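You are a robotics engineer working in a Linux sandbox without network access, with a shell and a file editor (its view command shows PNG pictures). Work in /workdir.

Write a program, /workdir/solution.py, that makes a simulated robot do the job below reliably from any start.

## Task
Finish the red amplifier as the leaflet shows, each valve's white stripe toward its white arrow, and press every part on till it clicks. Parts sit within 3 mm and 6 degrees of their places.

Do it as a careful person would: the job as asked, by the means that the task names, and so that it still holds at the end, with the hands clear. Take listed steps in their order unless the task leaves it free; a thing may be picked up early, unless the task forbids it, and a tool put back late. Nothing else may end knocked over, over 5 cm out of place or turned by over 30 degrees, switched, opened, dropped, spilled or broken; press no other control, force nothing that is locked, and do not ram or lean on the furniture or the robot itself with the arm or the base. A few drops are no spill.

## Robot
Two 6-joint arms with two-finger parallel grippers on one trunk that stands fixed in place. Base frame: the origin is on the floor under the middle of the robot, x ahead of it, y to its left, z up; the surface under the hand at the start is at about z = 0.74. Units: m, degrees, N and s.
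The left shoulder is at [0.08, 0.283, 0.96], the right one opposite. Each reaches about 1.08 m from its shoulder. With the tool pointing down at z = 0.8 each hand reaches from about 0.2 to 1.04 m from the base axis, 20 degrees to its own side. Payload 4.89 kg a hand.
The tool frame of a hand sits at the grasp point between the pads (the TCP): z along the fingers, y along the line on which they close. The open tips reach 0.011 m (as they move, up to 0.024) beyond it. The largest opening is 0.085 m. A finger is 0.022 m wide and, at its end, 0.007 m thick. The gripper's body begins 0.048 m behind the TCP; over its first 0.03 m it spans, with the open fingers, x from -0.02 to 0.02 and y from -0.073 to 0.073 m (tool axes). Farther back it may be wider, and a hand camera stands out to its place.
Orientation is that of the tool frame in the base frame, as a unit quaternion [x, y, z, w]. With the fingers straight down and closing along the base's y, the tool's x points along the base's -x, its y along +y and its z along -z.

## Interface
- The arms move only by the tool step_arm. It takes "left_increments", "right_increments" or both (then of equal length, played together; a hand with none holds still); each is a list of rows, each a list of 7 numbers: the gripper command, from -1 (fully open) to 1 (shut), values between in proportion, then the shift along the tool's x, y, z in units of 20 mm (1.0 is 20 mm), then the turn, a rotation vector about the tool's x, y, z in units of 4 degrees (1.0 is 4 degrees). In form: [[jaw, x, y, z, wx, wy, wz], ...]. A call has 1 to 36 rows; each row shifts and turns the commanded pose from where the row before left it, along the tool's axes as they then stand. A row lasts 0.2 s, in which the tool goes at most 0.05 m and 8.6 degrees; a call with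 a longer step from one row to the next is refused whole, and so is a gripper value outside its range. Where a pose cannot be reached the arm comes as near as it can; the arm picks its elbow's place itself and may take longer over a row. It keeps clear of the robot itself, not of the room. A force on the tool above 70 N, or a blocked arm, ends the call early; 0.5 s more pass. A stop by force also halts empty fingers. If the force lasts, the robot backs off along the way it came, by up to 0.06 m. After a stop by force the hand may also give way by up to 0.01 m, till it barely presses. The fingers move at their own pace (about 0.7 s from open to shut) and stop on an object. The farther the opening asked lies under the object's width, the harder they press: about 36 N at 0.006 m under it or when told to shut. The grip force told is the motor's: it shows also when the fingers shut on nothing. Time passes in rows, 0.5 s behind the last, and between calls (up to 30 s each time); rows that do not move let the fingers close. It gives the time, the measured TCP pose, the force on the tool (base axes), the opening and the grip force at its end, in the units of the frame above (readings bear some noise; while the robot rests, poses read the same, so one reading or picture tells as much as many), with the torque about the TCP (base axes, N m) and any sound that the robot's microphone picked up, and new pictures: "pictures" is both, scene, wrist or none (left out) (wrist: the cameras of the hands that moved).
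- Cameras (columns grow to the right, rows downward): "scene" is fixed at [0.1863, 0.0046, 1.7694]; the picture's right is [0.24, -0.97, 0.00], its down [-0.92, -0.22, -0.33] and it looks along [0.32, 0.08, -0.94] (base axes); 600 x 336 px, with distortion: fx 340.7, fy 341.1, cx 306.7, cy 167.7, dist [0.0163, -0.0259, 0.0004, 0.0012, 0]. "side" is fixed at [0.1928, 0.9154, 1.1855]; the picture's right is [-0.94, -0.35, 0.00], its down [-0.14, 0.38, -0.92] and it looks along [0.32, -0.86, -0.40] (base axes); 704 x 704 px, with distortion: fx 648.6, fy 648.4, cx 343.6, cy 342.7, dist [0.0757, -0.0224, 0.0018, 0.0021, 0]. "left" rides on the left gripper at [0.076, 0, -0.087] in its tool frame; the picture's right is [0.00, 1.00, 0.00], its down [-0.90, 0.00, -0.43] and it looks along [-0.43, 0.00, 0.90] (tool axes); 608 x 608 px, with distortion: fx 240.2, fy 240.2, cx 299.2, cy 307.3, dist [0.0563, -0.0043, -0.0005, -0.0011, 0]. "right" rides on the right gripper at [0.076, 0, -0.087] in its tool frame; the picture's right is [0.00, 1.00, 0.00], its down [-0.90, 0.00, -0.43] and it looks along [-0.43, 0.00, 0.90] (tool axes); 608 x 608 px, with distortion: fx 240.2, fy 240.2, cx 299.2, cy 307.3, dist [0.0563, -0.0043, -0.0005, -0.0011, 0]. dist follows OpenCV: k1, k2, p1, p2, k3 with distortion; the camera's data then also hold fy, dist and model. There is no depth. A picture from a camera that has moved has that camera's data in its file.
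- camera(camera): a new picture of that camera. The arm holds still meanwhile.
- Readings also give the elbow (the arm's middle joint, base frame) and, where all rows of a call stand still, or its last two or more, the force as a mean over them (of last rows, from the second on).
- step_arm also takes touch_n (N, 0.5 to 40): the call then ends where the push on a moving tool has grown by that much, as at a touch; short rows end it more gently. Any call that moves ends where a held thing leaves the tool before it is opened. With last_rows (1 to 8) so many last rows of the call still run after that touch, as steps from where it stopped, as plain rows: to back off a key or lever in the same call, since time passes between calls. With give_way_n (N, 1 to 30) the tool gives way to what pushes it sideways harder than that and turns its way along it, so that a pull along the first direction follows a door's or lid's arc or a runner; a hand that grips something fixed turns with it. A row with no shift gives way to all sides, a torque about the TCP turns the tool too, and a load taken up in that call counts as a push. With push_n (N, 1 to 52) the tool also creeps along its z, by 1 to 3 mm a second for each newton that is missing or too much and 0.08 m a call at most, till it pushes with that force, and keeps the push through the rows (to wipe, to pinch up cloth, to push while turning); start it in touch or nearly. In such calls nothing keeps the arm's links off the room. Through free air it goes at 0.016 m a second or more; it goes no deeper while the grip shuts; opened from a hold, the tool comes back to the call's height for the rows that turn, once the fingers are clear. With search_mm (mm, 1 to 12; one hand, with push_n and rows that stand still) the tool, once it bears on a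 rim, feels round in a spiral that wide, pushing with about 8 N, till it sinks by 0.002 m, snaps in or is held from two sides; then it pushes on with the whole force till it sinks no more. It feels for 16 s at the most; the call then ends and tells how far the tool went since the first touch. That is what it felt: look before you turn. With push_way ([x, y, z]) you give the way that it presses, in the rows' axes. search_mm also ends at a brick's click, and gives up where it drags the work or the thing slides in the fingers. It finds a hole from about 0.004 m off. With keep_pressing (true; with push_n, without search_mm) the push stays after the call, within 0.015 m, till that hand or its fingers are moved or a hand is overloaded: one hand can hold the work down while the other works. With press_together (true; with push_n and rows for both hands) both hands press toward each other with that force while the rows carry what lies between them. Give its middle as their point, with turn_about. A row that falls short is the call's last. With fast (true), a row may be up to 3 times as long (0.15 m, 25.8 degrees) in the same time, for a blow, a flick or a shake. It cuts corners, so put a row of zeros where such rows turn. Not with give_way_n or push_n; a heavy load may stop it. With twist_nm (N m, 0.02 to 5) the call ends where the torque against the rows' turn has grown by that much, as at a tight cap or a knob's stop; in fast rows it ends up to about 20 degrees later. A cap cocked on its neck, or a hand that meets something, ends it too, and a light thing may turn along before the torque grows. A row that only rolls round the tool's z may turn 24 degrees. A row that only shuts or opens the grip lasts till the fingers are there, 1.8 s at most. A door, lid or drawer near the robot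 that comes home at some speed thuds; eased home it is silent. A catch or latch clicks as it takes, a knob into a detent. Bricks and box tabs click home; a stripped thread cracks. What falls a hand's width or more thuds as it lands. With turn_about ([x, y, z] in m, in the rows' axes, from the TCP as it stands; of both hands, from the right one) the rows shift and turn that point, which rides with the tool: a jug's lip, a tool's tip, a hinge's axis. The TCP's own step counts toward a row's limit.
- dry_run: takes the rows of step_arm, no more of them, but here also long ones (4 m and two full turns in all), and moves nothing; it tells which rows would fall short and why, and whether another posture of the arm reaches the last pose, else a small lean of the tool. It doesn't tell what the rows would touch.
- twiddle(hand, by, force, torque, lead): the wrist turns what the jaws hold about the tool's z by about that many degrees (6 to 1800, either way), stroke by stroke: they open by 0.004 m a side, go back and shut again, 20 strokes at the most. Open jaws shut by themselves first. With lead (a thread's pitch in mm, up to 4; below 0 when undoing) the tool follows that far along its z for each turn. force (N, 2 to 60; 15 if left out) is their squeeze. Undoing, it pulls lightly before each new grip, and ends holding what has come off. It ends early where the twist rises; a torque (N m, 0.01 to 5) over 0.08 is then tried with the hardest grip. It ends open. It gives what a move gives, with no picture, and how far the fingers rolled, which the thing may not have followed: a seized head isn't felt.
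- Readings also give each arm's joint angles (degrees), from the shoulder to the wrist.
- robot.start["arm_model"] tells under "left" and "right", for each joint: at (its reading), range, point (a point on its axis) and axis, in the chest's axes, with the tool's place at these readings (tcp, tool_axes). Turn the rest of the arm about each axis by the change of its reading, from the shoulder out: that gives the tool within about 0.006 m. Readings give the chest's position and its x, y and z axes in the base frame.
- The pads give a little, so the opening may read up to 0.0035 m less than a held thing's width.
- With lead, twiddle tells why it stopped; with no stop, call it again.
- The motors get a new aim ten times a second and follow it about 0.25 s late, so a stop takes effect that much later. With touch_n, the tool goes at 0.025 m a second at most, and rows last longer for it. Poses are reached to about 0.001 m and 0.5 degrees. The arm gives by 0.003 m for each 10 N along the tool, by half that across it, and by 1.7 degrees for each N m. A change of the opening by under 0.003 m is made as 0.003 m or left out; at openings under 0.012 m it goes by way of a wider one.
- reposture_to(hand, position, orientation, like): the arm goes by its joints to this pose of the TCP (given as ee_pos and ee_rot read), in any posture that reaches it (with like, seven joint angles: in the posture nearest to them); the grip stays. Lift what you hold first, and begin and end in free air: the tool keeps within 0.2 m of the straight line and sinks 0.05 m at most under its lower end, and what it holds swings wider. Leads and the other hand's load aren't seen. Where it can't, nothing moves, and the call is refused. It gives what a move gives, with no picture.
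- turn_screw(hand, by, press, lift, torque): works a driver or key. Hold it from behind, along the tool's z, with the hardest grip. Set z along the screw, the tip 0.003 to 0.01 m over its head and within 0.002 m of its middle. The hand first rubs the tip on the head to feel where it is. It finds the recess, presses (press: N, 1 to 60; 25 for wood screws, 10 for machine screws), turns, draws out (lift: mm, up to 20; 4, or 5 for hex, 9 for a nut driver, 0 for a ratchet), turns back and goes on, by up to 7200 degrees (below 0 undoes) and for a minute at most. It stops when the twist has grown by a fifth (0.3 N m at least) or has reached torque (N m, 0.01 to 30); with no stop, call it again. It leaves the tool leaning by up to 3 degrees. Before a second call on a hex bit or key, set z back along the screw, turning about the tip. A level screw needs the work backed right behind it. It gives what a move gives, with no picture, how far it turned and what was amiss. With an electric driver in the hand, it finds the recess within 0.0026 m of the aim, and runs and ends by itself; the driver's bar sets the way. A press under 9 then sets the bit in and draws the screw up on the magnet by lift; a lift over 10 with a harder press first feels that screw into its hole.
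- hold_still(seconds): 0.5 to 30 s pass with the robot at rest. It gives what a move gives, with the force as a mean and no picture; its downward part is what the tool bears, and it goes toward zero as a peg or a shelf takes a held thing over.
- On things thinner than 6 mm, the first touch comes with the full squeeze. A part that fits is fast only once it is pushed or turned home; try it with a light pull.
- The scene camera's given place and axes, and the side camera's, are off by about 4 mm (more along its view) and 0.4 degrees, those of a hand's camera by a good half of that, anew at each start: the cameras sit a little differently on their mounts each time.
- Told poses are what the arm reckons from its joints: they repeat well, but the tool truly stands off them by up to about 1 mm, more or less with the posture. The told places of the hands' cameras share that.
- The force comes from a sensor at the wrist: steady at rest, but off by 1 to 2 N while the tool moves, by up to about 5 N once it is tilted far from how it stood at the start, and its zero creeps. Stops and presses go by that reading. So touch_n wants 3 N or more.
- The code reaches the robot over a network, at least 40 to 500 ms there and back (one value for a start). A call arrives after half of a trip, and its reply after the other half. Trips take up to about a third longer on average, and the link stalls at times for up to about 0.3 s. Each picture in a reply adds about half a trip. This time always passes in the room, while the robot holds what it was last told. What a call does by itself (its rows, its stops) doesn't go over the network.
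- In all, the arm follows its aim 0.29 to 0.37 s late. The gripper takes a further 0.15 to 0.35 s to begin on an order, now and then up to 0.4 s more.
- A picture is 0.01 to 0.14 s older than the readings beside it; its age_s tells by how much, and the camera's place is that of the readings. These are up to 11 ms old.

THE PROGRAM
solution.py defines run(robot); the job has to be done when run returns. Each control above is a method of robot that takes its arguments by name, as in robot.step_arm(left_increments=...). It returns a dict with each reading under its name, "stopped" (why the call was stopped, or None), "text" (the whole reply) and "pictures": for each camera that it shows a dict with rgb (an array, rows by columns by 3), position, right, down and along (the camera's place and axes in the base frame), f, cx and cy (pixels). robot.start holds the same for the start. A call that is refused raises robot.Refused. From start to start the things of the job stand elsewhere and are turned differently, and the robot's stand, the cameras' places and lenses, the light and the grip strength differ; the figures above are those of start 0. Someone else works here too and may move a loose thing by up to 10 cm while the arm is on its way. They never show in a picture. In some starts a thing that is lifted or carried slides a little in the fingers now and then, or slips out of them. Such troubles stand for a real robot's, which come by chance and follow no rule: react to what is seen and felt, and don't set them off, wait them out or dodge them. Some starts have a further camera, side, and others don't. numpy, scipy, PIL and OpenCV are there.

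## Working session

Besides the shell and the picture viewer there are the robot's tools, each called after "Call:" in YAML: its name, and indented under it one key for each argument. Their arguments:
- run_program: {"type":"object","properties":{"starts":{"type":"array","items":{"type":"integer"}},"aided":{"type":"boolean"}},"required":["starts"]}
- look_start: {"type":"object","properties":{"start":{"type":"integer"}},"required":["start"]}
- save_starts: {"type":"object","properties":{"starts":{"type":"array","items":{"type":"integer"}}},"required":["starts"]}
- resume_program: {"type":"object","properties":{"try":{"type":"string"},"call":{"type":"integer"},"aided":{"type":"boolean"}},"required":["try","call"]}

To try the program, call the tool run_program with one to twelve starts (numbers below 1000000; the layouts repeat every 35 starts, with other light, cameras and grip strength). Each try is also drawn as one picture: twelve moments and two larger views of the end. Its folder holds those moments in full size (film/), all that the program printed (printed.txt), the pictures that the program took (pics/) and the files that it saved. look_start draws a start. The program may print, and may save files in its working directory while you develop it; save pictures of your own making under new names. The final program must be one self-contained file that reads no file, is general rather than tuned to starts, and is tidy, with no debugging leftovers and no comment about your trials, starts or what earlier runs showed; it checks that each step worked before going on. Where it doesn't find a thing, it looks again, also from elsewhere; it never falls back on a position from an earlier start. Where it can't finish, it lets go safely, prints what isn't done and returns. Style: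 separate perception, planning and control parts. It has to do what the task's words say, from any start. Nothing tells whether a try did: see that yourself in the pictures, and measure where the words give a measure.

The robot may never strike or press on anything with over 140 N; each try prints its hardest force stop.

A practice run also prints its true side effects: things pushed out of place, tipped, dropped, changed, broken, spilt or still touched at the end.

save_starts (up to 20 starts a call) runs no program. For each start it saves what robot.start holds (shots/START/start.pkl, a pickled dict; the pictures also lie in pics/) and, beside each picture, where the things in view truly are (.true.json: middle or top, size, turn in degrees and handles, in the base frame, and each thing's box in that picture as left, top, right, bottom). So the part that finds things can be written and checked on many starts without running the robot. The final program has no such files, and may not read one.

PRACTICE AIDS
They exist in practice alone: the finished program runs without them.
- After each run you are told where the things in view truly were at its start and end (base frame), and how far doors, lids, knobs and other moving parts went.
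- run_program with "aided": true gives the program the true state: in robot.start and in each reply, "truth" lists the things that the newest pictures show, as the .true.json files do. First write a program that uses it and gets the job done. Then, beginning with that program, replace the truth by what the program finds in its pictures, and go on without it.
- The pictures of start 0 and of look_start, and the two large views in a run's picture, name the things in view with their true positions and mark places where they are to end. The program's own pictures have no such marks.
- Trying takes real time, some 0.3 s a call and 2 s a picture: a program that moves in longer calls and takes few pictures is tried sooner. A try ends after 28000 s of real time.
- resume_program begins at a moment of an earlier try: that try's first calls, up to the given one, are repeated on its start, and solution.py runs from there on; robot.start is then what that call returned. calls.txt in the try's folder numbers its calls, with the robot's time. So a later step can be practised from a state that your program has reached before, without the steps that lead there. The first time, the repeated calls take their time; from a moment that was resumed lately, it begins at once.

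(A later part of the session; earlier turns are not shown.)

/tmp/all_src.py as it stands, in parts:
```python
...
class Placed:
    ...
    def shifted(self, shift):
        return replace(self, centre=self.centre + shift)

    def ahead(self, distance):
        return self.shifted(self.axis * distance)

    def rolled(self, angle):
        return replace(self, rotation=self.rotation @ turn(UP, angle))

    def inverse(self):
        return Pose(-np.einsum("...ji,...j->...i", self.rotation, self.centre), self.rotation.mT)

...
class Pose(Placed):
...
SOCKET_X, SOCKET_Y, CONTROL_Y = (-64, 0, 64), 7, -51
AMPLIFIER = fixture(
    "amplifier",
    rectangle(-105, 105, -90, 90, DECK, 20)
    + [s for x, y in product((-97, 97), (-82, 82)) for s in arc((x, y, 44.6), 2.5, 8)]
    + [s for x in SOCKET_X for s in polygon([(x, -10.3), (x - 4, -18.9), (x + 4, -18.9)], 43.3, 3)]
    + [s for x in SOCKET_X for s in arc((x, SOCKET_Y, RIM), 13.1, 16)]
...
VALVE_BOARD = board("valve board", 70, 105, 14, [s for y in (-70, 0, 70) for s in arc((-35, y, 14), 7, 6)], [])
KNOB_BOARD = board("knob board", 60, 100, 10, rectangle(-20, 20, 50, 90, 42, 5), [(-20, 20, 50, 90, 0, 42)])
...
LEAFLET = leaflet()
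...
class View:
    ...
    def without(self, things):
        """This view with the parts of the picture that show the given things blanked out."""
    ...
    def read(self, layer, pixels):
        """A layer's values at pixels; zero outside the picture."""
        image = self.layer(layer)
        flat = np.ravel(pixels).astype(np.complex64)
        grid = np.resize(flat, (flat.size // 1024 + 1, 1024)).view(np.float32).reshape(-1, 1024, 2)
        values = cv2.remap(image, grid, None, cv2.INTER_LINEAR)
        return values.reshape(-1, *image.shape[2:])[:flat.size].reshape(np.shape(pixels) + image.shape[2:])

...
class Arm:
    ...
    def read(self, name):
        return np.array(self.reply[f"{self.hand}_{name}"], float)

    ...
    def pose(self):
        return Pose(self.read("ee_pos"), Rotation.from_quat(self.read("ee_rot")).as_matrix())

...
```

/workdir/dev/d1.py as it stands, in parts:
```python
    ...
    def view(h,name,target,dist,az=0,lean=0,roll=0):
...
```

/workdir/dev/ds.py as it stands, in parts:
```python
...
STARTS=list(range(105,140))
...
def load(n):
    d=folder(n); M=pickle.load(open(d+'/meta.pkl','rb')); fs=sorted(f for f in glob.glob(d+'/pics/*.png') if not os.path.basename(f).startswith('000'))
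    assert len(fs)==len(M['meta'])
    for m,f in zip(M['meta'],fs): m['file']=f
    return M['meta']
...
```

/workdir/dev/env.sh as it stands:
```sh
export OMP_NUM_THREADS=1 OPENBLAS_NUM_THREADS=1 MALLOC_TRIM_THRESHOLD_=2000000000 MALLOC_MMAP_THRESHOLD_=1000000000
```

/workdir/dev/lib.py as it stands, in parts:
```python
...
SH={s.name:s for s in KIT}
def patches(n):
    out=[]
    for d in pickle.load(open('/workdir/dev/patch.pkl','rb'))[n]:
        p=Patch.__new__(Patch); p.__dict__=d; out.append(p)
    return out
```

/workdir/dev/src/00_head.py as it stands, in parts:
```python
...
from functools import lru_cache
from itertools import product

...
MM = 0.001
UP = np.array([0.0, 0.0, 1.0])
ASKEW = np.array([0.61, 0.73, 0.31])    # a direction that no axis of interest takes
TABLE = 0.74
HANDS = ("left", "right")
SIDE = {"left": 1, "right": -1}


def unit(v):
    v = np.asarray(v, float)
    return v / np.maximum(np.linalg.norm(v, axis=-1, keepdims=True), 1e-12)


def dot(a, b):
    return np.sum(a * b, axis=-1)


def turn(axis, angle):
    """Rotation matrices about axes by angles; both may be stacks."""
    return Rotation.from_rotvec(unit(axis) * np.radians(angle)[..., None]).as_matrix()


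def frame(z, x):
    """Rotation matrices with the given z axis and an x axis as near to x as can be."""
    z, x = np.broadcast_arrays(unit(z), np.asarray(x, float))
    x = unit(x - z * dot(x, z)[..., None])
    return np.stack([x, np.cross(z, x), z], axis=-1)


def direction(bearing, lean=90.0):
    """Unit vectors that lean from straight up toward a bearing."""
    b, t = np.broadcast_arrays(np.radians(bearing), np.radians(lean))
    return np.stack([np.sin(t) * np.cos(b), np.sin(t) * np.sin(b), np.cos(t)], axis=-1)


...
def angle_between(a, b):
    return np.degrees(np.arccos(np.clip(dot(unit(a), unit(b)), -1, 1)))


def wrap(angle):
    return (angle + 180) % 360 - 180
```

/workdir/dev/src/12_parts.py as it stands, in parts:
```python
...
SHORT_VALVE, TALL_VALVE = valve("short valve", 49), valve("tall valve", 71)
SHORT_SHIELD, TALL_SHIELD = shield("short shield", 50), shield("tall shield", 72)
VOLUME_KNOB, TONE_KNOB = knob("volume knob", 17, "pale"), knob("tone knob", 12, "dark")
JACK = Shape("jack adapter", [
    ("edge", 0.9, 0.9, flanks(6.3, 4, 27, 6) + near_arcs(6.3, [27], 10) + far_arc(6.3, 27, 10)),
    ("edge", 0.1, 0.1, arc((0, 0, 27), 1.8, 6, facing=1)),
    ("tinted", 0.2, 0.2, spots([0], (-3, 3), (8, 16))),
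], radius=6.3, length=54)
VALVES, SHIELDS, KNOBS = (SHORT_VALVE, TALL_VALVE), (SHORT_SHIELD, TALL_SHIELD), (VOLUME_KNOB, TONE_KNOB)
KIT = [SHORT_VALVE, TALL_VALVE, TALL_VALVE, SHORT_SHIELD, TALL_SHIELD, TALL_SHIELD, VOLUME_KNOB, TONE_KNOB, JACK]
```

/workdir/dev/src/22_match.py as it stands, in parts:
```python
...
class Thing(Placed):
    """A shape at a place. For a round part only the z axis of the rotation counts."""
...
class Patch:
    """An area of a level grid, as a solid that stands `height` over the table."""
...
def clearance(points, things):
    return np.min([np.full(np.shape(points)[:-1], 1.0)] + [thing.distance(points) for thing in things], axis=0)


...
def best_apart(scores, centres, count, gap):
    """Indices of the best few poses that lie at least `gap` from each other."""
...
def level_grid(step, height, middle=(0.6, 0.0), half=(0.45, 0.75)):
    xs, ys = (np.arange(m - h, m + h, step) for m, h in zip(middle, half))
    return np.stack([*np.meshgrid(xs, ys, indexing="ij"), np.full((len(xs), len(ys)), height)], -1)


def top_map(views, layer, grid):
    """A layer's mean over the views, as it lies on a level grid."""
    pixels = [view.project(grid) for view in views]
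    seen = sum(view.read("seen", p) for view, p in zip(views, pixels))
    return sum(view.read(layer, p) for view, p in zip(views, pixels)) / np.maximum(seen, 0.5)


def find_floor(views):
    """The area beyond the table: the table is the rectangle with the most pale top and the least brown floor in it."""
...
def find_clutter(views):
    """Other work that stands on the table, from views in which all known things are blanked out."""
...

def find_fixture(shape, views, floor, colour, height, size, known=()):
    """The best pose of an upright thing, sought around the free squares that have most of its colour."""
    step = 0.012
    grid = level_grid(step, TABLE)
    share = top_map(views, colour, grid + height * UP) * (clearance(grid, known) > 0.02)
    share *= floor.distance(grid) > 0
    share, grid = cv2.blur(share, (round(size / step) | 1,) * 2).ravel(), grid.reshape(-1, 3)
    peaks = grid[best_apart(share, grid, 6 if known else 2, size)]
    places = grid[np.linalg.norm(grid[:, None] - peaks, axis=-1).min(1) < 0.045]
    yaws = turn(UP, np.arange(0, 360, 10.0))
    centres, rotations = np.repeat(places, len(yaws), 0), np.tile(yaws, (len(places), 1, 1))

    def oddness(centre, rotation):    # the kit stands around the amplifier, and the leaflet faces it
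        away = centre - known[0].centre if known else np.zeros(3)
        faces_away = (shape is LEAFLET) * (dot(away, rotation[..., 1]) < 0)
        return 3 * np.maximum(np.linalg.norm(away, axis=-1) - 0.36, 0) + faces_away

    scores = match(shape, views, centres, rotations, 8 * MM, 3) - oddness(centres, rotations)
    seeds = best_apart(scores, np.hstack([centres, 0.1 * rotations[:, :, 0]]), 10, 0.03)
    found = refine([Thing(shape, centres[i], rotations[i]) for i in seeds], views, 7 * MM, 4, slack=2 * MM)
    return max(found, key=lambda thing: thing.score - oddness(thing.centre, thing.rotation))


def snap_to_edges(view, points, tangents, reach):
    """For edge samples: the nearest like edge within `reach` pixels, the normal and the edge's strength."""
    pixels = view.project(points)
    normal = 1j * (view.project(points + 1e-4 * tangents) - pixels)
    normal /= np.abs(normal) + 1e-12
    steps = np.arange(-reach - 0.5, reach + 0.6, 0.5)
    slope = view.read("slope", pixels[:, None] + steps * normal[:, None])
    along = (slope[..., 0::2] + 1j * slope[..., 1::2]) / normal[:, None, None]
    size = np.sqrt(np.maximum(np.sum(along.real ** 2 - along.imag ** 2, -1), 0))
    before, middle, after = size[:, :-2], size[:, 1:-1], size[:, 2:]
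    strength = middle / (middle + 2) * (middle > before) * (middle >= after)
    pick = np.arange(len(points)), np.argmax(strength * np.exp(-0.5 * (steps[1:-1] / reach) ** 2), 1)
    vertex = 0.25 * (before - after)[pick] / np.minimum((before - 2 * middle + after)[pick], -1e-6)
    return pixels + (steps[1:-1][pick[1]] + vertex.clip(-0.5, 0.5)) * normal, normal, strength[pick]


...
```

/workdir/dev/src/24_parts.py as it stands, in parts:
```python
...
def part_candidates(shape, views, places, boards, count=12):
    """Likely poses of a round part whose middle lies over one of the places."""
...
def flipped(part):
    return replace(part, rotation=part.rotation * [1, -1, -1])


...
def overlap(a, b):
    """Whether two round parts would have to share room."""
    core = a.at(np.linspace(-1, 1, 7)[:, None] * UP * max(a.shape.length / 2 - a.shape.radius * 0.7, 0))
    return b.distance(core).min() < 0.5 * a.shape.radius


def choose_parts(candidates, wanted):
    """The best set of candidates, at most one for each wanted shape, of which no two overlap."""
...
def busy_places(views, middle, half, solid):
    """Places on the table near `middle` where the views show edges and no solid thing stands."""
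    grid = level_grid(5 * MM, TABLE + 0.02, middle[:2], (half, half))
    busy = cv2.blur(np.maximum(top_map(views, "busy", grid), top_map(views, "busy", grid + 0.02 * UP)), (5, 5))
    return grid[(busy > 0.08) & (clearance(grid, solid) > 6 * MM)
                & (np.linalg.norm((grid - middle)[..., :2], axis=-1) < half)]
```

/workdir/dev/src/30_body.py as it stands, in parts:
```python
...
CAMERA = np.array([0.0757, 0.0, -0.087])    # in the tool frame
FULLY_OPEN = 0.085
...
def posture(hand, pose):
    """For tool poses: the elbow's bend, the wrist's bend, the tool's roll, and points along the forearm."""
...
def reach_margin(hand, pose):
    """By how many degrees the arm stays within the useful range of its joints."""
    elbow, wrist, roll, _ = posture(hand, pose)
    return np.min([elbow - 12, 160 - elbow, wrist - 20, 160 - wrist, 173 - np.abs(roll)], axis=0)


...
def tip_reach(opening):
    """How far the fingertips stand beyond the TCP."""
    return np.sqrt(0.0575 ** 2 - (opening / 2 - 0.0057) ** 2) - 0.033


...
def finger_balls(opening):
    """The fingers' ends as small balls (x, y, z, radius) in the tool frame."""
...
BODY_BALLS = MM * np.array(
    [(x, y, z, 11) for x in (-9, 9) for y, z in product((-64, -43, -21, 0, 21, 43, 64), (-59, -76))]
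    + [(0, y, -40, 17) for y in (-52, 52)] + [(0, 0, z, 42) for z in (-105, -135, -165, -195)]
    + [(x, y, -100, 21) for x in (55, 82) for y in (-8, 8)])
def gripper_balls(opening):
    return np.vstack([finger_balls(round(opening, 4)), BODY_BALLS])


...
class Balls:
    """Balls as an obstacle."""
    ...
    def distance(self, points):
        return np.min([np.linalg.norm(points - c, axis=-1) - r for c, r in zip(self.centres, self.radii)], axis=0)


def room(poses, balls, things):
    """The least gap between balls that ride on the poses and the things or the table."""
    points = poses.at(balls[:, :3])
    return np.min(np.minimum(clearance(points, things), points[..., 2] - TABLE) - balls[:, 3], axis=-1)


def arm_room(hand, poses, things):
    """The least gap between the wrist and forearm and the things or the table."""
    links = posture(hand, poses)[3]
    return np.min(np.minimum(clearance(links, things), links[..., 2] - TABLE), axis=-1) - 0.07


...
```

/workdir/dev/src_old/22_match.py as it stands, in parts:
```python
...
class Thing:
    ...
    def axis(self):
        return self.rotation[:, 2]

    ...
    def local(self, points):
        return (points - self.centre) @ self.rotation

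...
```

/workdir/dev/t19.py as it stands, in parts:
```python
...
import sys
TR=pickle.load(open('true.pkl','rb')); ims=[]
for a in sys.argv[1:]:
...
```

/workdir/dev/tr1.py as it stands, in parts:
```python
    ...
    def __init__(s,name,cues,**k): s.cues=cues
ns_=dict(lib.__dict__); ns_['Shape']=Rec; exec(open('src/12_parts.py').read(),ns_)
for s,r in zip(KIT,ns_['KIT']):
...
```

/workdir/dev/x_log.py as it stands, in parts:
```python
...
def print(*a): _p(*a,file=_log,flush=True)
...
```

```bash
cd /workdir/dev; cat d1.py; cat t4.py; cat ../summ.py; ls ../runs/019_start5; cat ../runs/019_start5/printed.txt | head -30; python - <<'E'
from ds import *
M=load(105)
for m in M[:4]+M[7:13]: print(m['hand'],m['name'],np.round(m['cam']['position'],2),np.round(m['cam']['along'],2),np.round(m['cam']['right'],2))
E
```

```text
def run(robot):
    b=B(robot); meta=[]; T={}
    def upd(tr):
        seen={}
        for t in tr or []: seen.setdefault(t['name'],[]).append(t)
        for k,v in seen.items():
            if len(v)>=len(T.get(k,[])): T[k]=v
    upd(robot.start.get('truth'))
    def shot(h,name):
        r=robot.camera(camera=h); p=dict(r['pictures'][h]); p.pop('rgb'); upd(r.get('truth'))
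        meta.append(dict(name=name,hand=h,cam=p,truth=r.get('truth'),pose=b.pose(h),cmd=b.cmd[h],t=r.get('time_s')))
    def clear(h,p,R):
        if 'amplifier leaflet' not in T: return True
        L=T['amplifier leaflet'][0]; Rl=Rz(L['yaw']); c=np.array(L['centre'])
        pts=[([0,s*0.05,0],0.025) for s in(-1,1)]+[([0,s*0.06,-0.05],0.035) for s in(-1,1)]+[([0.08,0,-0.1],0.04),([0,0,-0.13],0.055),([0,0,-0.2],0.07)]
        for q,r in pts:
            w=p+R@np.array(q); l=Rl.T@(w-c)
            if abs(l[0])<0.21+r and w[2]<1.005+r and l[1]>-0.1+(w[2]-0.74)*0.5-r*1.2 and l[1]<0.1+r: return False
        return True
    def ok(h,p,R):
        q=ik(h,p,R); return 8<q[2]<150 and abs(q[5])<172 and 15<q[4]<165
    def view(h,name,target,dist,az=0,lean=0,roll=0):
        d=Rz(az)@np.array([np.sin(np.radians(lean)),0,np.cos(np.radians(lean))])
        R=frame(-d,Rz(roll)@[-1,0,0])
        for extra in np.arange(0,0.2,0.02):
            p=np.asarray(target)+d*(dist+extra)-R@CAM_P
            if clear(h,p,R) and ok(h,p,R): break
        else: print('skip',name); return
        p0,R0=b.cmd[h]
        if not all(clear(h,p0+t*(p-p0),R if t>.5 else R0) for t in np.linspace(0,1,10)):
            b.move(h,[p0[0],p0[1],1.08],quiet=True); b.move(h,[p[0],p[1],1.08],R,quiet=True)
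        b.move(h,p,R,step=0.048,ang=8.4); shot(h,name)
    def park(h):
        p,R=b.cmd[h]; b.move(h,[p[0],p[1],max(p[2],1.0)],quiet=True)
        b.move(h,[0.42,0.48 if h=='left' else -0.48,1.08],DOWN,step=0.048)
    for h,s in(('left',1),('right',-1)):
        for i,(x,y) in enumerate([(0.68,0.2),(0.47,0.25)]):
            b.move(h,[x,s*y,1.10],DOWN,step=0.048); shot(h,f'high{i}')
    park('right')
    A=T['headphone amplifier'][0]; ac=np.array(A['centre'])+Rz(A['yaw'])@[0,-0.02,0]
    def calib(h):
        for i,r in enumerate((0,90,-90)):
            R=frame(-UP,Rz(r)@[-1,0,0]); p=ac+UP*0.11
            while not clear(h,p,R): p=p+UP*0.02
            p=p-R[:,0]*0.03
            b.move(h,p,R,step=0.048,ang=8.4); shot(h,f'amp{i}')
    def close(h,names):
        parts=[(n,i,t) for n in names for i,t in enumerate(T.get(n,[]))]
        while parts:
            parts.sort(key=lambda q:np.linalg.norm(np.array(q[2]['centre'])-b.cmd[h][0])); n,i,t=parts.pop(0)
            c=np.array(t['centre']); c[2]=0.765
            for j,az in enumerate((120,-120)): view(h,f'close|{n}|{i}|{j}',c,0.2,az,22)
    calib('left')
    vb=np.array(T['valve board'][0]['centre'])
    for i,(dx,az,lean) in enumerate([(-0.06,-90,15),(0.06,-90,15),(0.06,90,15),(-0.06,90,15)]): view('left',f'mid{i}',vb+[dx,0,0],0.3,az,lean)
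    close('left',['short valve','tall valve','short valve shield','tall valve shield'])
    park('left')
    b.move('right',[ac[0],ac[1]-0.1,1.05],DOWN,step=0.048)
    calib('right')
    kb=np.array(T['knob board'][0]['centre'])
    for i,az in enumerate((90,-90)): view('right',f'mid{i}',kb,0.3,az,15)
    close('right',['volume knob','tone knob','jack adapter'])
    pickle.dump(dict(meta=meta,start_truth=robot.start.get('truth')),open('meta.pkl','wb'))
from lib import *
import lib
C=pickle.load(open('calib.pkl','rb'))
sets=[]
for n in STARTS:
    if n in(123,131) or n%2: continue
    M=load(n)
    for h in HANDS:
        vs=[View(picture(m)) for m in sel(M,h,'amp')]
        for v in vs: v.layer('slope'); v.rgb=None; v.layers['slope']=v.layers['slope']
        sets.append([Thing(AMPLIFIER,*C[n,h][:2]),vs])
hexa=lambda x,y,r:[(x+r*np.sin(a),y+r*np.cos(a)) for a in np.arange(6)*np.pi/3]
G={'outline':(lambda p:rectangle(-105-p[0],105+p[0],-90-p[0],90+p[0],DECK,20),[0.]),
 'screws':(lambda p:[s for x,y in product((-p[0],p[0]),(-p[1],p[1])) for s in arc((x,y,p[2]),p[3],8)],[97.2,82.3,43.5,2.7]),
 'arrows':(lambda p:[s for x in(-p[0],0,p[0]) for s in polygon([(x,p[1]),(x-p[3],p[2]),(x+p[3],p[2])],p[4],3)],[64.4,-11.1,-18.6,3.6,43]),
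 'rim':(lambda p:[s for x in(-p[0],0,p[0]) for s in arc((x,p[1],p[2]),p[3],16)],[64.4,7.2,55,13]),
 'hole':(lambda p:[s for x in(-p[0],0,p[0]) for s in arc((x,p[1],p[2]),p[3],12)],[64.4,7.2,44,6.5]),
 'washer':(lambda p:arc((p[0],p[1],p[2]),p[3],16),[64.4,-51,45,8.7]),
 'jack':(lambda p:arc((p[0],p[1],p[2]),p[3],8),[64.4,-51,45,3.6]),
 'nuts':(lambda p:[s for x in(-p[0],0) for s in polygon(hexa(x,p[1],p[3]),p[2],2)],[64.4,-51,45,7.3])}
lib.match=lambda *a:[0]
for it in range(4):
    AMPLIFIER.edges=np.array(sum((f(p) for f,p in G.values()),[]),np.float32); mts=[]
    for s in sets:
        s[0],mt=fit_amplifier(s[0],s[1],True); mts.append(mt)
    mts=np.array(mts)*([1000]*3+[57.3]*3); print('mount mean',mts.mean(0).round(2),'std',mts.std(0).round(2))
    for k,(f,p) in G.items():
        E=np.array(f(p)); S=[(a,v,snap_to_edges(v,a.at(E[:,:3]),E[:,3:6]@a.rotation.T,1.5)) for a,vs in sets for v in vs]
        def res(q):
            P=np.array(f(q))[:,:3]; return np.concatenate([((v.project(a.at(P))-s[0])/s[1]).real*s[2] for a,v,s in S])
        r=least_squares(res,p,loss='cauchy',f_scale=0.3); p[:]=r.x
        if it==3: print(k,r.x.round(2),'mad',np.median(np.abs(r.fun)).round(2),'strength',np.mean([s[2].mean() for _,_,s in S]).round(2))
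import json,glob,pickle
ab={'amplifier leaflet':'LF','headphone amplifier':'AMP','jack adapter':'J','knob board':'KB','short valve':'v','tall valve':'V','short valve shield':'s','tall valve shield':'S','tone knob':'k','volume knob':'K','valve board':'VB'}
for s in range(35):
    T={}
    for f in sorted(glob.glob(f'shots/{s}/pics/*.true.json')):
        for t in json.load(open(f))['things']:
            T[(t['name'],tuple(t['centre']))]=t
    o=[]
    for k,t in sorted(T.items()):
        if t['name'] in ab:
            c=t['centre']
            o.append(f"{ab[t['name']]}({c[0]*1000:.0f},{c[1]*1000:.0f},{c[2]*1000-740:.0f}|{t['yaw']:.0f},{t['tilt']})" if ab[t['name']] in('LF','AMP','KB','VB') else f"{ab[t['name']]}({c[2]*1000-740:.0f}|{t['tilt']})")
    print(s,' '.join(o))
calls.txt
film
film.png
log.txt
pics
printed.txt
shots.pkl
solution.py
left high0 [0.6  0.2  1.19] [ 0.43  0.   -0.9 ] [0. 1. 0.]
left high1 [0.39 0.25 1.19] [ 0.43  0.   -0.9 ] [0. 1. 0.]
right high0 [ 0.6  -0.2   1.19] [ 0.43  0.   -0.9 ] [0. 1. 0.]
right high1 [ 0.39 -0.25  1.19] [ 0.43  0.   -0.9 ] [0. 1. 0.]
left mid0 [0.35 0.18 1.04] [ 0.43  0.24 -0.87] [0.   0.96 0.26]
left mid1 [0.47 0.18 1.04] [ 0.43  0.24 -0.87] [0.   0.97 0.26]
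left mid2 [0.46 0.33 1.04] [ 0.44 -0.23 -0.87] [ 0.    0.97 -0.26]
left mid3 [0.34 0.33 1.04] [ 0.43 -0.23 -0.87] [-0.    0.97 -0.26]
left close|tall valve|1|0 [0.39 0.41 0.95] [ 0.59 -0.27 -0.76] [ 0.    0.94 -0.33]
left close|tall valve|1|1 [0.39 0.28 0.95] [ 0.59  0.27 -0.76] [-0.    0.94  0.33]
```

```bash
cd /workdir/runs; cut -c1-210 018_start11/log.txt | grep -v -e '->' | head -60; head -20 019_start5/calls.txt
```

```text
short valve {'name': 'short valve', 'centre': [0.409, 0.182, 0.771], 'size': [0.021, 0.021, 0.049], 'yaw': -90.0, 'tilt': 0, 'foot_top_z': [0.747, 0.796]} width 0.0206
  off 5 touch [ 3.8  3.4 11.5] pushed [3.9 3.  8.5] F [0.3 0.3 0. ] None stopped in row 10 (left hand): the force 0.0206
  off 4 touch [3.6 2.5 8.6] pushed [3.4 2.  7.9] F [-0.6  0.   0.5] None stopped in row 8 (left hand): the force  0.0213
  off 3 touch [2.5 2.1 7.9] pushed [2.5 1.5 6.2] F [-0.1  0.2 -0.3] None stopped in row 8 (left hand): the force  0.0213
  off 2 touch [1.1 1.7 4.7] pushed [ 0.4  0.5 -5.4] F [-1.1 -2.9 -1.4] snap stopped in row 12 (left hand): the force 0.0206
tall valve {'name': 'tall valve', 'centre': [0.339, 0.182, 0.782], 'size': [0.021, 0.021, 0.071], 'yaw': -90.0, 'tilt': 0, 'foot_top_z': [0.747, 0.818]} width 0.0206
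  off 5 touch [-4.3 -1.8 12.1] pushed [-3.4 -1.5 11.7] F [ 0.7 -0.1  1.5] None stopped in row 9 (left hand): the force  0.0206
  off 4 touch [-3.5 -1.5 14.5] pushed [-2.9 -2.  11.2] F [1.5 0.6 1.1] None stopped in row 10 (left hand): the force 0.0206
  off 3 touch [-2.2 -1.5 11.2] pushed [-1.7 -1.1 10.7] F [ 1.5 -0.3  1. ] None stopped in row 8 (left hand): the force  0.0206
  off 2 touch [-1.5 -1.5 10.6] pushed [ 0.1 -1.5  9.7] F [ 1.9 -0.8  0.3] None stopped in row 9 (left hand): the force  0.0206
  off 1.5 touch [-0.6 -0.5 12.7] pushed [ 1.3 -1.   9. ] F [ 2.5 -1.   1.2] None stopped in row 10 (left hand): the force 0.0206
  off 1 touch [-0.4 -0.   9.3] pushed [ 2.8 -1.5  7.8] F [2.2 0.  0.4] None stopped in row 9 (left hand): the force  0.0206
  off 0 touch [ 0.5 -0.2 14.5] pushed [ 3.9 -1.1 12.8] F [-0.3  0.2  0.7] None stopped in row 9 (left hand): the force  0.0206
tall valve shield {'name': 'tall valve shield', 'centre': [0.479, 0.115, 0.79], 'size': [0.032, 0.032, 0.072], 'yaw': -90.0, 'tilt': 0, 'foot_top_z': [0.754, 0.826]} width 0.0325
  off 5 touch [-2.7  4.1 12.4] pushed [-2.6  4.3 -4.2] F [ 0.1  6.  19. ] None None 0.0325
  off 4 touch [-2.1  3.9 -2.3] pushed [ -1.4   4.1 -17.9] F [-0.1  6.1 19.6] None None 0.0325
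  off 3 touch [-1.8  2.  -2.3] pushed [ -2.2   2.1 -18.6] F [-3.4  5.5 18.8] None None 0.0325
  off 2 touch [-2.8  1.7 -2.5] pushed [ -2.7   1.1 -19. ] F [-2.8  5.  20.6] None None 0.0325
  off 1.5 touch [ 0.7  1.7 -1.8] pushed [  0.    1.1 -27.4] F [ 0.2 -1.2  0.9] None None 0.0325
  off 1 touch [-0.4  0.5 -1.2] pushed [ -0.3   0.5 -25.5] F [ 1.  -0.6 -0.1] None None 0.0325
  off 0 touch [-0.1  0.2 -2.3] pushed [ -0.1   0.2 -27.2] F [0.1 0.7 1.3] None None 0.0325
no upright short valve shield
1 0.2 s camera
2 2.7 s step_arm
3 5.9 s step_arm
4 6.2 s camera
5 9.2 s step_arm
6 9.5 s dry_run
7 14.4 s step_arm
8 15.7 s step_arm
9 16.7 s step_arm
10 17.7 s step_arm
11 20.0 s step_arm
12 21.5 s step_arm
13 22.5 s step_arm
14 22.8 s dry_run
15 25.7 s step_arm
16 26.7 s step_arm
17 27.8 s step_arm
18 28.8 s step_arm
19 30.6 s step_arm
20 30.9 s dry_run
```

```bash
cd /workdir/dev; . ./env.sh; python - <<'E'
s=open('src/12_parts.py').read()
s=s.replace('''KIT = [SHORT_VALVE, TALL_VALVE, TALL_VALVE, SHORT_SHIELD, TALL_SHIELD, TALL_SHIELD, VOLUME_KNOB, TONE_KNOB, JACK]
''','''KIT = [SHORT_VALVE, TALL_VALVE, TALL_VALVE, SHORT_SHIELD, TALL_SHIELD, TALL_SHIELD, VOLUME_KNOB, TONE_KNOB, JACK]
''')
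open('src/12_parts.py','w').write(s)
s=open('src/22_match.py').read()
s=s.replace("    return pixels + (steps[1:-1][pick[1]] + vertex.clip(-0.5, 0.5)) * normal, normal, strength[pick]",
"    found = pixels + (steps[1:-1][pick[1]] + vertex.clip(-0.5, 0.5)) * normal\n    return found, normal, strength[pick] * view.read(\"seen\", pixels)")
s=s.replace('''def find_fixture(''','''def find_litter(views):
    """Wherever the table is not bare."""
    grid = level_grid(6 * MM, TABLE)
    marks = top_map(views, "busy", grid) + top_map(views, "tinted", grid) + 1 - top_map(views, "seen", grid)
    return Patch(grid, cv2.blur(marks, (3, 3)) > 0.15, 0.01)


def find_fixture(''')
open('src/22_match.py','w').write(s)
s=open('src/24_parts.py').read()
open('src/24_parts.py','w').write(s)
s=open('src/30_body.py').read()
s=s.replace("173 - np.abs(roll)","174 - np.abs(roll)")
open('src/30_body.py','w').write(s)
E
cat > src/28_bench.py <<'E'


class Bench:
    """What is known of the table and the things on it."""

    def __init__(self):
        self.amplifier = self.leaflet = self.valve_board = self.knob_board = None
        self.floor = self.clutter = self.litter = None
        self.fitted = []          # parts that are home, in the amplifier's frame
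        self.missing = list(KIT)
        self.candidates = []      # guesses at loose parts
        self.parts = []           # the guesses that fit together best
        self.laid = None          # the part that a hand last put down

    def map(self, views):
        """Find the fixtures in views of the whole table; tell whether all of them show plainly."""
        self.floor = floor = find_floor(views)
        self.amplifier = amplifier = find_fixture(AMPLIFIER, views, floor, "red", 0.043, 0.17)
        self.leaflet = find_fixture(LEAFLET, views, floor, "red", 0.035, 0.05, [amplifier])
        self.knob_board = find_fixture(KNOB_BOARD, views, floor, "wood", 0.012, 0.11, [amplifier])
        self.valve_board = find_fixture(VALVE_BOARD, views, floor, "wood", 0.012, 0.13, [amplifier, self.knob_board])
        known = [amplifier, self.leaflet, self.knob_board, self.valve_board]
        self.clutter = find_clutter([view.without(known + [floor]) for view in views])
        self.litter = find_litter(views)
        self.keep([])
        return min(thing.score for thing in known) > 0.7

    @property
    def boards(self):
        return [self.valve_board, self.knob_board]

    @property
    def home(self):
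        return [self.amplifier @ part for part in self.fitted]

    @property
    def fixtures(self):
        return [self.amplifier, self.leaflet, self.clutter, *self.boards, *self.home]

    @property
    def things(self):
        return self.fixtures + self.parts

    def keep(self, candidates):
        self.candidates = candidates
        self.parts = choose_parts(candidates, self.missing)

    def forget(self, part):
        self.keep([other for other in self.candidates if not overlap(other, part) and not overlap(part, other)])

    def find_parts(self, views, shape, middle, half, count, on_deck=False):
        """Look within `half` of a place for the loose parts that come with a shape."""
        beyond = copy(self.floor)
        beyond.gap = beyond.gap + 0.02    # a part may overhang the table's edge
        solid = [self.leaflet, self.clutter, beyond, *self.home] + [self.amplifier] * (not on_deck)
        views = [view.without(solid) for view in views]
        places, grounds = busy_places(views, middle, half, solid), self.boards + [self.amplifier] * on_deck
        shapes = [other for other in dict.fromkeys(self.missing) if board_of(other) is board_of(shape)]
        found = [part for other in shapes for part in part_candidates(other, views, places, grounds, count)] if len(places) else []
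        for part in found:
            if part.shape in KNOBS and self.laid and overlap(part, self.laid) and dot(part.axis, self.laid.axis) < -0.7:
                part.rotation = flipped(part).rotation    # a knob's ends were told apart in the hand
        self.keep([part for part in found if part.score > 0.1] + [
            part for part in self.candidates
            if part.shape not in shapes or np.linalg.norm((part.centre - middle)[:2]) > half])
        return views, grounds

    def free_spots(self, near):
        """Places on the bare table for a part, the roomiest and nearest first."""
        grid = level_grid(0.015, TABLE, (0.52, 0), (0.26, 0.5)).reshape(-1, 3)
        space = np.minimum(clearance(grid, self.things + [self.floor, self.litter]), 0.07)
        space += 0.2 * np.minimum(clearance(grid, [self.amplifier, self.leaflet, self.floor]), 0.13)
        merit = space - 0.04 * np.linalg.norm(grid - near, axis=1)
        return grid[best_apart(merit, grid, 25, 0.03)]


def board_of(shape):
    return VALVE_BOARD if shape in VALVES + SHIELDS else KNOB_BOARD
E
cat > src/32_grasp.py <<'E'

@dataclass
class Grasp:
    pose: Pose
    width: float
    opening: float
    merit: float
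    firm: bool    # fit for working on the part; else it only serves to lay the part out in the open


def top_grip(shape):
    """How far down from its head a part is best gripped, and how far at the least."""
    best, least = {SHORT_VALVE: (22, 17), TALL_VALVE: (32, 20), SHORT_SHIELD: (22, 14), TALL_SHIELD: (30, 14),
                   JACK: (16, 11)}.get(shape, (13, 8))
    return best * MM, least * MM


def tool_on(spin, pitch, along, depth, width):
    """Tool poses in a round part's frame. Pitch 0 comes from the head, 90 from the side that spin names.

    The fingers' middle line meets the part's axis at `along`, and their tips end `depth` past that point.
    """
    z, y = -direction(spin, pitch), direction(np.add(spin, 90))
    centre = np.multiply.outer(along, UP) + z * np.asarray(depth - tip_reach(width))[..., None]
    return Pose(centre, frame(z, np.cross(y, z)))


def end_grasps(shape, end):
    """Grasps of a standing part by the end that is up (1 for the head): poses, width, worths and firmness."""
    best, least = top_grip(shape)
    if end < 0:
        best, least = np.clip(shape.length - least - 2 * MM, 7 * MM, 0.03), 7 * MM
    spin, lean, depth = np.array(list(product(range(0, 180, 15), (0, 14, -14, 27, -27), np.linspace(least, best, 4)))).T
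    poses = tool_on(spin, 90 - 90 * end + lean, end * (shape.length - depth) / 2, depth / 2, 2 * shape.radius)
    return poses, 2 * shape.radius, 6 * depth / best - (lean != 0) * (3 + 0.05 * np.abs(lean)), lean == 0


def side_grasps(shape):
    """Grasps across a lying part. A firm one is deep and leaves the head free for the other hand."""
    h, (best, least) = shape.length / 2, top_grip(shape)
    rows, foot = [], -h + 7 * MM * (shape in VALVES)
    frees = [*np.linspace(least, min(best + 0.012, shape.length - 9 * MM), 5) + 2 * MM, least / 2, -2 * MM, -7 * MM]
    for spin, pitch, depth, free in product((0, 10, -10, 18, -18, 25, -25, 31, -31), (90, 72, 108, 125),
                                            np.array([9, 7, 5, 3, 1]) * MM, frees):
        sine, slant = np.sin(np.radians(pitch)), abs(np.tan(np.radians(pitch - 90)))
        along = h - free - 11 * MM / sine - slant * (depth if pitch > 90 else shape.radius + 8 * MM)
        touch = min(along + 11 * MM / sine, h) - max(along - 11 * MM / sine, foot)
        firm = depth > 2.5 * MM and free > least
        if touch > min(12 * MM, 0.35 * shape.length):
            rows.append((spin, pitch, along, depth, firm, 0.8 * min(depth / MM, 6) + 0.1 * touch / MM
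                         + (2 * min(free / best, 1) if firm else -2) - 0.03 * abs(pitch - 90) - 0.02 * abs(spin)))
    spin, pitch, along, depth, firm, worth = np.array(rows).T
    return tool_on(spin, pitch, along, depth, 2 * shape.radius), 2 * shape.radius, worth, firm > 0


def length_grasps(shape):
    """Grasps of a lying part by its two ends, for where something close beside it bars the fingers."""
    spin, aside, depth = np.array(list(product(range(-36, 37, 12), np.arange(-6, 7, 2) * MM, np.array([8, 6, 4]) * MM))).T
    poses = tool_on(spin, 90, 0 * depth, depth, shape.length).rolled(90.0)
    worth = 0.6 * np.minimum(depth / MM, 6) - 0.02 * np.abs(spin) - 0.15 * np.abs(aside / MM)
    return poses.shifted(poses.rotation[:, :, 0] * aside[:, None]), shape.length, worth, depth < 0


def plan_grasps(hand, part, fixtures, parts, tried=(), give=0.0):
    """Grasps of a part that keep clear of everything else, or within `give` of clear; the best come first.

    Those that are like one that was tried count for less.
    """
    fixtures, near, parts = ([thing for thing in things if thing is not part and thing.distance(part.centre) < span]
                             for things, span in ((fixtures, 0.5), (fixtures, 0.12), (parts, 0.12)))
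    standing = abs(part.axis[2]) > 0.65
    kinds = [end_grasps(part.shape, np.sign(part.axis[2]))] if standing else [side_grasps(part.shape), length_grasps(part.shape)]
    grasps = []
    for (inner, width, worth, firm), roll in product(kinds, (0.0, 180.0)):
        poses = (Pose(part.centre, frame(part.axis, UP + MM * ASKEW)) @ inner).rolled(roll)
        reach = np.minimum(reach_margin(hand, poses), reach_margin(hand, poses.ahead(-0.06)))
        body = np.minimum(room(poses, BODY_BALLS, fixtures + parts) - 2 * MM, arm_room(hand, poses, fixtures)) + give
        worth = worth + 0.1 * np.minimum(reach, 15) - 0.02 * angle_between(poses.axis, -UP)
        for old in tried:
            worth -= 4 * np.exp(-np.sum(((poses.centre - old.centre) / 0.006) ** 2, 1)
                                - np.sum((poses.rotation - old.rotation) ** 2, (1, 2)) / 0.15)
        usable = (reach > 0) & (body > 0)
        poses, worth, firm = poses[usable], worth[usable], firm[usable]

        def finger_room(opening, back):
            balls, way = finger_balls(opening), poses.ahead(-back)
            return np.minimum(room(way, balls, near), room(way, balls, parts) + 0.7 * MM) + give

        shut = np.minimum(finger_room(width, 0), body[usable])
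        for opening in np.minimum(width + np.array([16, 11, 7]) * MM, FULLY_OPEN):
            gap = np.min([shut] + [finger_room(opening, back) for back in (0, 0.012, 0.03)], axis=0) / MM
            merit = worth + 1.5 * np.minimum(gap, 2) + 0.3 * np.minimum(gap, 6) + 0.15 * (opening - width) / MM
            grasps += [Grasp(poses[i], width, opening, merit[i], firm[i]) for i in np.flatnonzero(gap > 0.2)]
    return sorted(grasps, key=lambda grasp: -grasp.merit)[:40]
E
cat > src/34_plan.py <<'E'


@dataclass
class Seat:
    """Where a part goes, in the amplifier's frame, and how it meets its place."""
    name: str
    part: Thing     # a valve's x axis points to its stripe
    entry: float    # this far over its seat, the part begins to pass what takes it
    caught: float   # if it first touches lower than this, it is in and only wants pressing


def seat(name, shape, x, y, z, entry, caught):
    return Seat(name, Thing(shape, np.array([x, y, z]) * MM, turn(UP, -90.0)), entry * MM, caught * MM)


STEPS = [
    seat("short valve", SHORT_VALVE, 0, SOCKET_Y, 60.5, 20, 6),
    seat("first tall valve", TALL_VALVE, -64, SOCKET_Y, 71.5, 20, 6),
    seat("second tall valve", TALL_VALVE, 64, SOCKET_Y, 71.5, 20, 6),
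    seat("short shield", SHORT_SHIELD, 0, SOCKET_Y, 68, 46, 8),
    seat("first tall shield", TALL_SHIELD, -64, SOCKET_Y, 79, 68, 8),
    seat("second tall shield", TALL_SHIELD, 64, SOCKET_Y, 79, 68, 8),
    seat("volume knob", VOLUME_KNOB, -64, CONTROL_Y, 54, 13, 8),
    seat("tone knob", TONE_KNOB, 0, CONTROL_Y, 54, 13, 8),
    seat("jack adapter", JACK, 64, CONTROL_Y, 42, 32, 20),
]


def usable(hand, poses, balls, things, gap):
    """Which poses the arm reaches with the given gap between the tool and the things."""
    return (reach_margin(hand, poses) > 2) & (room(poses, balls, things) > gap) & (arm_room(hand, poses, things) > 0)


def viewing_pose(target, toward, distance, bearing):
    """The tool pose whose camera sees a target from a direction, in the middle of its clear field."""
    rotation = frame(-np.asarray(toward), bearing)
    return Pose(target + unit(toward) * np.asarray(distance)[..., None] - rotation @ CAMERA, rotation)


def plan_vantages(hand, target, distance, bearing, lean, things, yaw=180.0):
    """Tool poses for a look at a target, as near as can be to the wish, with nothing in the way."""
    swing, tilt, farther, spin = np.array(list(product(
        (0, 25, -25, 50, -50, 90, -90), (1, 0.6, 0.2), (1, 1.15, 1.35, 1.6), range(-180, 180, 45)))).T
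    toward = direction(bearing + swing, lean * tilt)
    poses = viewing_pose(target, toward, distance * farther, direction(yaw + spin))
    sight = clearance(target + toward[:, None] * np.linspace(0.03, 0.15, 7)[:, None], things).min(1)
    cost = np.abs(swing) / 50 + 2 * (1 - tilt) + 4 * farther + np.abs(spin) / 150 - 100 * np.minimum(sight, 0.015)
    good = usable(hand, poses, gripper_balls(FULLY_OPEN), things, 0.02)
    return [poses[i] for i in np.argsort(cost) if good[i]][:12]


def meeting_places(hand):
    """Poses in free air for a part on which both hands work, the handiest first.

    The z axis leans toward the hand, and the x axis points to the other one.
    """
    side = SIDE[hand]
    for lean, swing, z, x, y in product((45, 25, 65, 90), (0, 25, -25), (0.95, 1.03), (0.48, 0.4, 0.58), (0, 0.1, -0.1)):
        yield Pose(np.array([x, y, z]), turn(UP, swing) @ frame(direction(90 * side, lean), [0, -side, 0.01]))


def plan_showings(hand, held, things):
    """Four poses, a quarter turn apart, in which a hand shows its part, and one for the other hand to look from."""
    balls = gripper_balls(FULLY_OPEN)
    for place in meeting_places(hand):
        tool = Pose(place.centre, frame(-place.axis, place.rotation[:, 0])).ahead(-held.centre[2])
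        roll = posture(hand, tool)[2]
        shows = tool.rolled(SIDE[hand] * (roll - np.sort(wrap(roll + np.arange(0, 360, 90))).clip(-171, 171)))
        shows.centre = np.tile(tool.centre, (4, 1))
        viewer = viewing_pose(place.centre, place.rotation[:, 0], 0.13, place.axis)
        if usable(hand, shows, balls, things, 0.03).all() and usable(OTHER[hand], viewer, balls, things, 0.02):
            yield list(shows), viewer


def is_upright(held):
    """Whether a part sits in the fingers as it is to be fitted: along the tool, head in, and deep enough."""
    depth = tip_reach(2 * held.shape.radius) - held.centre[2] + held.shape.length / 2
    best, least = top_grip(held.shape)
    return held.axis[2] < -0.98 and abs(held.centre[0]) < 7 * MM and least - 3 * MM < depth < best + 7 * MM


def plan_handovers(hand, held, things):
    """Poses of the giving and the taking hand, which grips from the head, across the giver's fingers."""
    shape, (best, least) = held.shape, top_grip(held.shape)
    part = Pose(held.centre, frame(held.axis, np.cross([0, 1, 0], held.axis) * np.sign(held.axis[0])))
    fingers = finger_balls(2 * shape.radius)
    points = part.local(fingers[:, :3])
    near = np.abs(points[:, 0]) < shape.radius + 0.02
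    depth = min(best, shape.length / 2 - np.max(points[near, 2] + fingers[near, 3]) - 2 * MM)
    if depth < least - 2 * MM:
        return
    grips = part @ tool_on(np.array([90, -90]), 0, np.full(2, shape.length / 2), depth, 2 * shape.radius)
    balls = gripper_balls(0.06)
    for place in meeting_places(OTHER[hand]):
        giver = place @ part.inverse()
        for taker in sorted(giver @ grips, key=lambda pose: pose.rotation[0, 0]):
            if usable(hand, giver, balls, things, 0.03) and usable(OTHER[hand], taker, balls, things, 0.03) \
                    and room(taker, balls, [Balls(giver, BODY_BALLS)]) > 0:
                yield giver, taker


def plan_fittings(hand, held, place, things):
    """Poses of a part in its place, turned as it may be, that leave the hand room; the best come first."""
    rolls = np.array([0, 1, -1, 2, -2.0]) if held.shape in VALVES else np.arange(0, 360, 15.0)
    poses = Pose(place.centre, place.rotation).rolled(rolls) @ held.inverse()
    gap = np.min([room(poses.ahead(-back), gripper_balls(2 * held.shape.radius + 0.012), things) for back in (0, 0.04)], 0)
    reach = reach_margin(hand, poses)
    merit = np.minimum(gap, 0.012) / MM + 0.1 * np.minimum(reach, 30) if len(rolls) > 5 else -np.abs(rolls)
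    good = (reach > 0) & (gap > -4 * MM) & (arm_room(hand, poses, things) > 0)
    return [rolls[i] for i in np.argsort(-merit) if good[i]]


def plan_layings(hand, held, opening, spots, things):
    """Tool poses that set a held part down on one of the spots: standing if it is held along the tool, else lying."""
    standing = abs(held.axis[2]) > 0.8
    up = -np.sign(held.axis[2]) * held.axis if standing else held.axis * held.axis[2] - UP
    rest = Pose(held.centre, frame(up, [1, 0.01, 0]))
    for spot in spots:
        height = held.shape.length / 2 if standing else held.shape.radius
        poses = Pose(spot + height * UP, turn(UP, np.arange(0, 360, 30.0))) @ rest.inverse()
        good = usable(hand, poses.shifted(0.02 * UP), gripper_balls(opening), things, 0.008)
        yield from sorted(poses[good], key=lambda pose: -reach_margin(hand, pose))[:2]
E
python - <<'E'
s=open('/workdir/dev/src/00_head.py').read()
s=s.replace('SIDE = {"left": 1, "right": -1}\n','SIDE = {"left": 1, "right": -1}\nOTHER = {"left": "right", "right": "left"}\n').replace("from itertools import product","from itertools import groupby, islice, product")
open('/workdir/dev/src/00_head.py','w').write(s)
E
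cat > t18.py <<'E'
from lib import *
from multiprocessing import Pool
TR=pickle.load(open('true.pkl','rb'))
def job(n):
    F=fixtures(n)+patches(n)[1:]; P=[Thing(SH[p['name']],p['centre'],p['R']) for p in TR[n]]; o=[]; t=time.time()
    for p in list(P):
        h='left' if p.shape in VALVES+SHIELDS else 'right'
        G=plan_grasps(h,p,F,P); x=''
        if not G: G=plan_grasps(OTHER[h],p,F,P); x='O'
        if not G: G=plan_grasps(h,p,F,P,give=0.002); x='G'
        P.remove(p)
        o.append('%s%s:%s'%(p.shape.name[0],p.shape.name.split()[1][0],'%4.1f%s%1s'%(G[0].merit,' ' if G[0].firm else 'L' if G[0].width==p.shape.length else '*',x) if G else 'NONE  '))
    print(n,*o,'%.0fs'%(time.time()-t),flush=True)
Pool(2).map(job,STARTS,1)
E
python t18.py | sort
```

```text
105 sv:13.9   tv:12.8   tv:12.6   ss:13.1   ts:11.2*  ts:17.7   vk:14.4   tk:13.0*  ja:14.7   14s
106 sv: 4.2*O tv:10.8L  tv: 5.9*  ss:17.2   ts:17.5   ts:17.7   vk:14.4   tk:10.4   ja:14.7   13s
107 sv:10.9   tv:10.8L  tv:14.7   ss:16.6   ts:17.7   ts:17.7   vk:14.1   tk:13.7   ja:14.7   7s
108 sv: 4.2*  tv:16.8   tv:11.4L  ss:17.1   ts:17.7   ts:17.4   vk:14.4   tk:10.7   ja:14.7   11s
109 sv:14.7   tv:10.8L  tv:10.9L  ss:17.7   ts:17.7   ts:17.7   vk:14.3   tk:14.4   ja:14.7   9s
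110 sv:15.6   tv:14.7   tv:11.4L  ss:17.7   ts:17.7   ts:16.2   vk:13.7   tk:14.4   ja:14.7   8s
111 sv:14.7   tv: 9.9L  tv:11.0L  ss:16.8   ts:17.7   ts:17.7   vk:13.4   tk:14.4   ja:14.7   8s
112 sv:12.8*  tv:15.7   tv:13.5   ss:17.7   ts:17.7   ts:17.7   vk:14.4   tk:13.4   ja:14.7   12s
113 sv:11.2*  tv:14.7   tv:15.3   ss:17.6   ts:17.7   ts:17.7   vk:14.4   tk:13.4   ja:14.7   8s
114 sv:10.4L  tv:10.1L  tv: 9.0*  ss:17.4   ts:17.7   ts:17.7   vk:10.2*  tk:14.4   ja:14.7   12s
115 sv:14.7   tv:14.7   tv:16.0   ss:17.7   ts:17.7   ts:17.7   vk:13.8   tk:14.1   ja:14.7   11s
116 sv:14.7   tv:14.7   tv:11.5*  ss:17.7   ts:16.8   ts:14.7   vk: 9.1*  tk:13.5   ja:14.7   9s
117 sv:14.3   tv:15.3   tv:13.6   ss:17.7   ts:16.2   ts:17.7   vk:13.9   tk:14.4   ja:14.7   8s
118 sv:14.7   tv:14.7   tv:14.7   ss:17.7   ts:17.7   ts:17.7   vk:14.4   tk:14.4   ja:14.7   5s
119 sv:11.1L  tv:14.7   tv: 9.4   ss:17.7   ts:16.9   ts:17.7   vk:14.4   tk:14.4   ja:14.7   9s
120 sv:11.1L  tv:11.4L  tv:14.1   ss:17.7   ts:17.7   ts:17.7   vk:14.4   tk:14.0   ja:14.7   13s
121 sv:11.7L  tv:15.6   tv:14.7   ss:17.7   ts:17.7   ts:17.7   vk:14.4   tk:13.5   ja:14.7   14s
122 sv:11.1L  tv:14.7   tv:13.5   ss:17.7   ts:17.7   ts:17.7   vk: 9.2*  tk:14.4   ja:14.7   13s
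123 sv:16.5   tv:10.8L  tv:10.5L  ss:17.7   ts:17.2   ts:17.7   vk:13.7   tk:12.8   ja:14.7   10s
124 sv:15.6   tv:14.1   tv:12.6*  ss:14.9   ts:17.4   ts:17.3   vk:13.9   tk:15.6   ja:14.7   18s
125 sv:12.3   tv:15.6   tv:15.9   ss:17.3   ts:17.7   ts:17.7   vk:13.6   tk:15.6   ja:14.7   11s
126 sv: 7.7*  tv:14.7   tv:12.8*  ss:17.4   ts:17.7   ts:17.7   vk:14.4   tk:15.6   ja:14.7   14s
127 sv:11.2   tv:14.7   tv:10.8L  ss:17.5   ts:17.7   ts:17.7   vk:14.4   tk:14.2   ja:14.7   10s
128 sv:13.6   tv: 5.0*  tv:14.7   ss:11.7L  ts:17.7   ts:17.7   vk:14.4   tk: 9.8*  ja:14.7   12s
129 sv:10.9L  tv:16.8   tv:13.9   ss:17.7   ts:17.7   ts:17.2   vk:14.4   tk:14.4   ja:14.7   12s
130 sv:11.4L  tv:14.2   tv:16.8   ss:13.1   ts:17.7   ts:17.7   vk:14.4   tk:14.4   ja:14.7   13s
131 sv:15.0   tv: 3.6*  tv:14.7   ss:12.7   ts:17.2   ts:17.4   vk:14.0   tk:15.6   ja:14.7   8s
132 sv: 9.2*  tv:14.3   tv:11.4L  ss:14.7   ts:17.4   ts:17.7   vk:14.4   tk:14.4   ja:14.7   12s
133 sv:14.7   tv:13.9   tv:14.7   ss:16.1   ts:17.6   ts:17.4   vk: 8.5*  tk:13.8   ja:14.7   12s
134 sv: 9.2*  tv:14.5   tv:14.7   ss:12.0L  ts:17.7   ts:17.4   vk:13.3   tk:10.0   ja:14.7   11s
135 sv:11.7L  tv:14.7   tv:12.3   ss:14.0   ts:17.7   ts:17.7   vk:14.4   tk:14.9   ja:14.7   11s
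136 sv:15.5   tv:10.1L  tv:10.1L  ss:17.7   ts:17.7   ts:17.2   vk:14.4   tk:13.0*  ja:14.7   21s
137 sv: 7.7*  tv:13.2   tv:10.3L  ss:12.3L  ts:15.4   ts:17.7   vk: 9.0*  tk:14.4   ja:14.7   12s
138 sv:12.3*  tv:12.4   tv:14.5   ss:17.7   ts:14.3   ts:11.8L  vk:13.5   tk:13.8   ja:14.7   8s
139 sv:16.5   tv:11.2L  tv:15.5   ss:17.7   ts:17.7   ts:17.7   vk:14.3   tk:14.4   ja:14.7   9s
```

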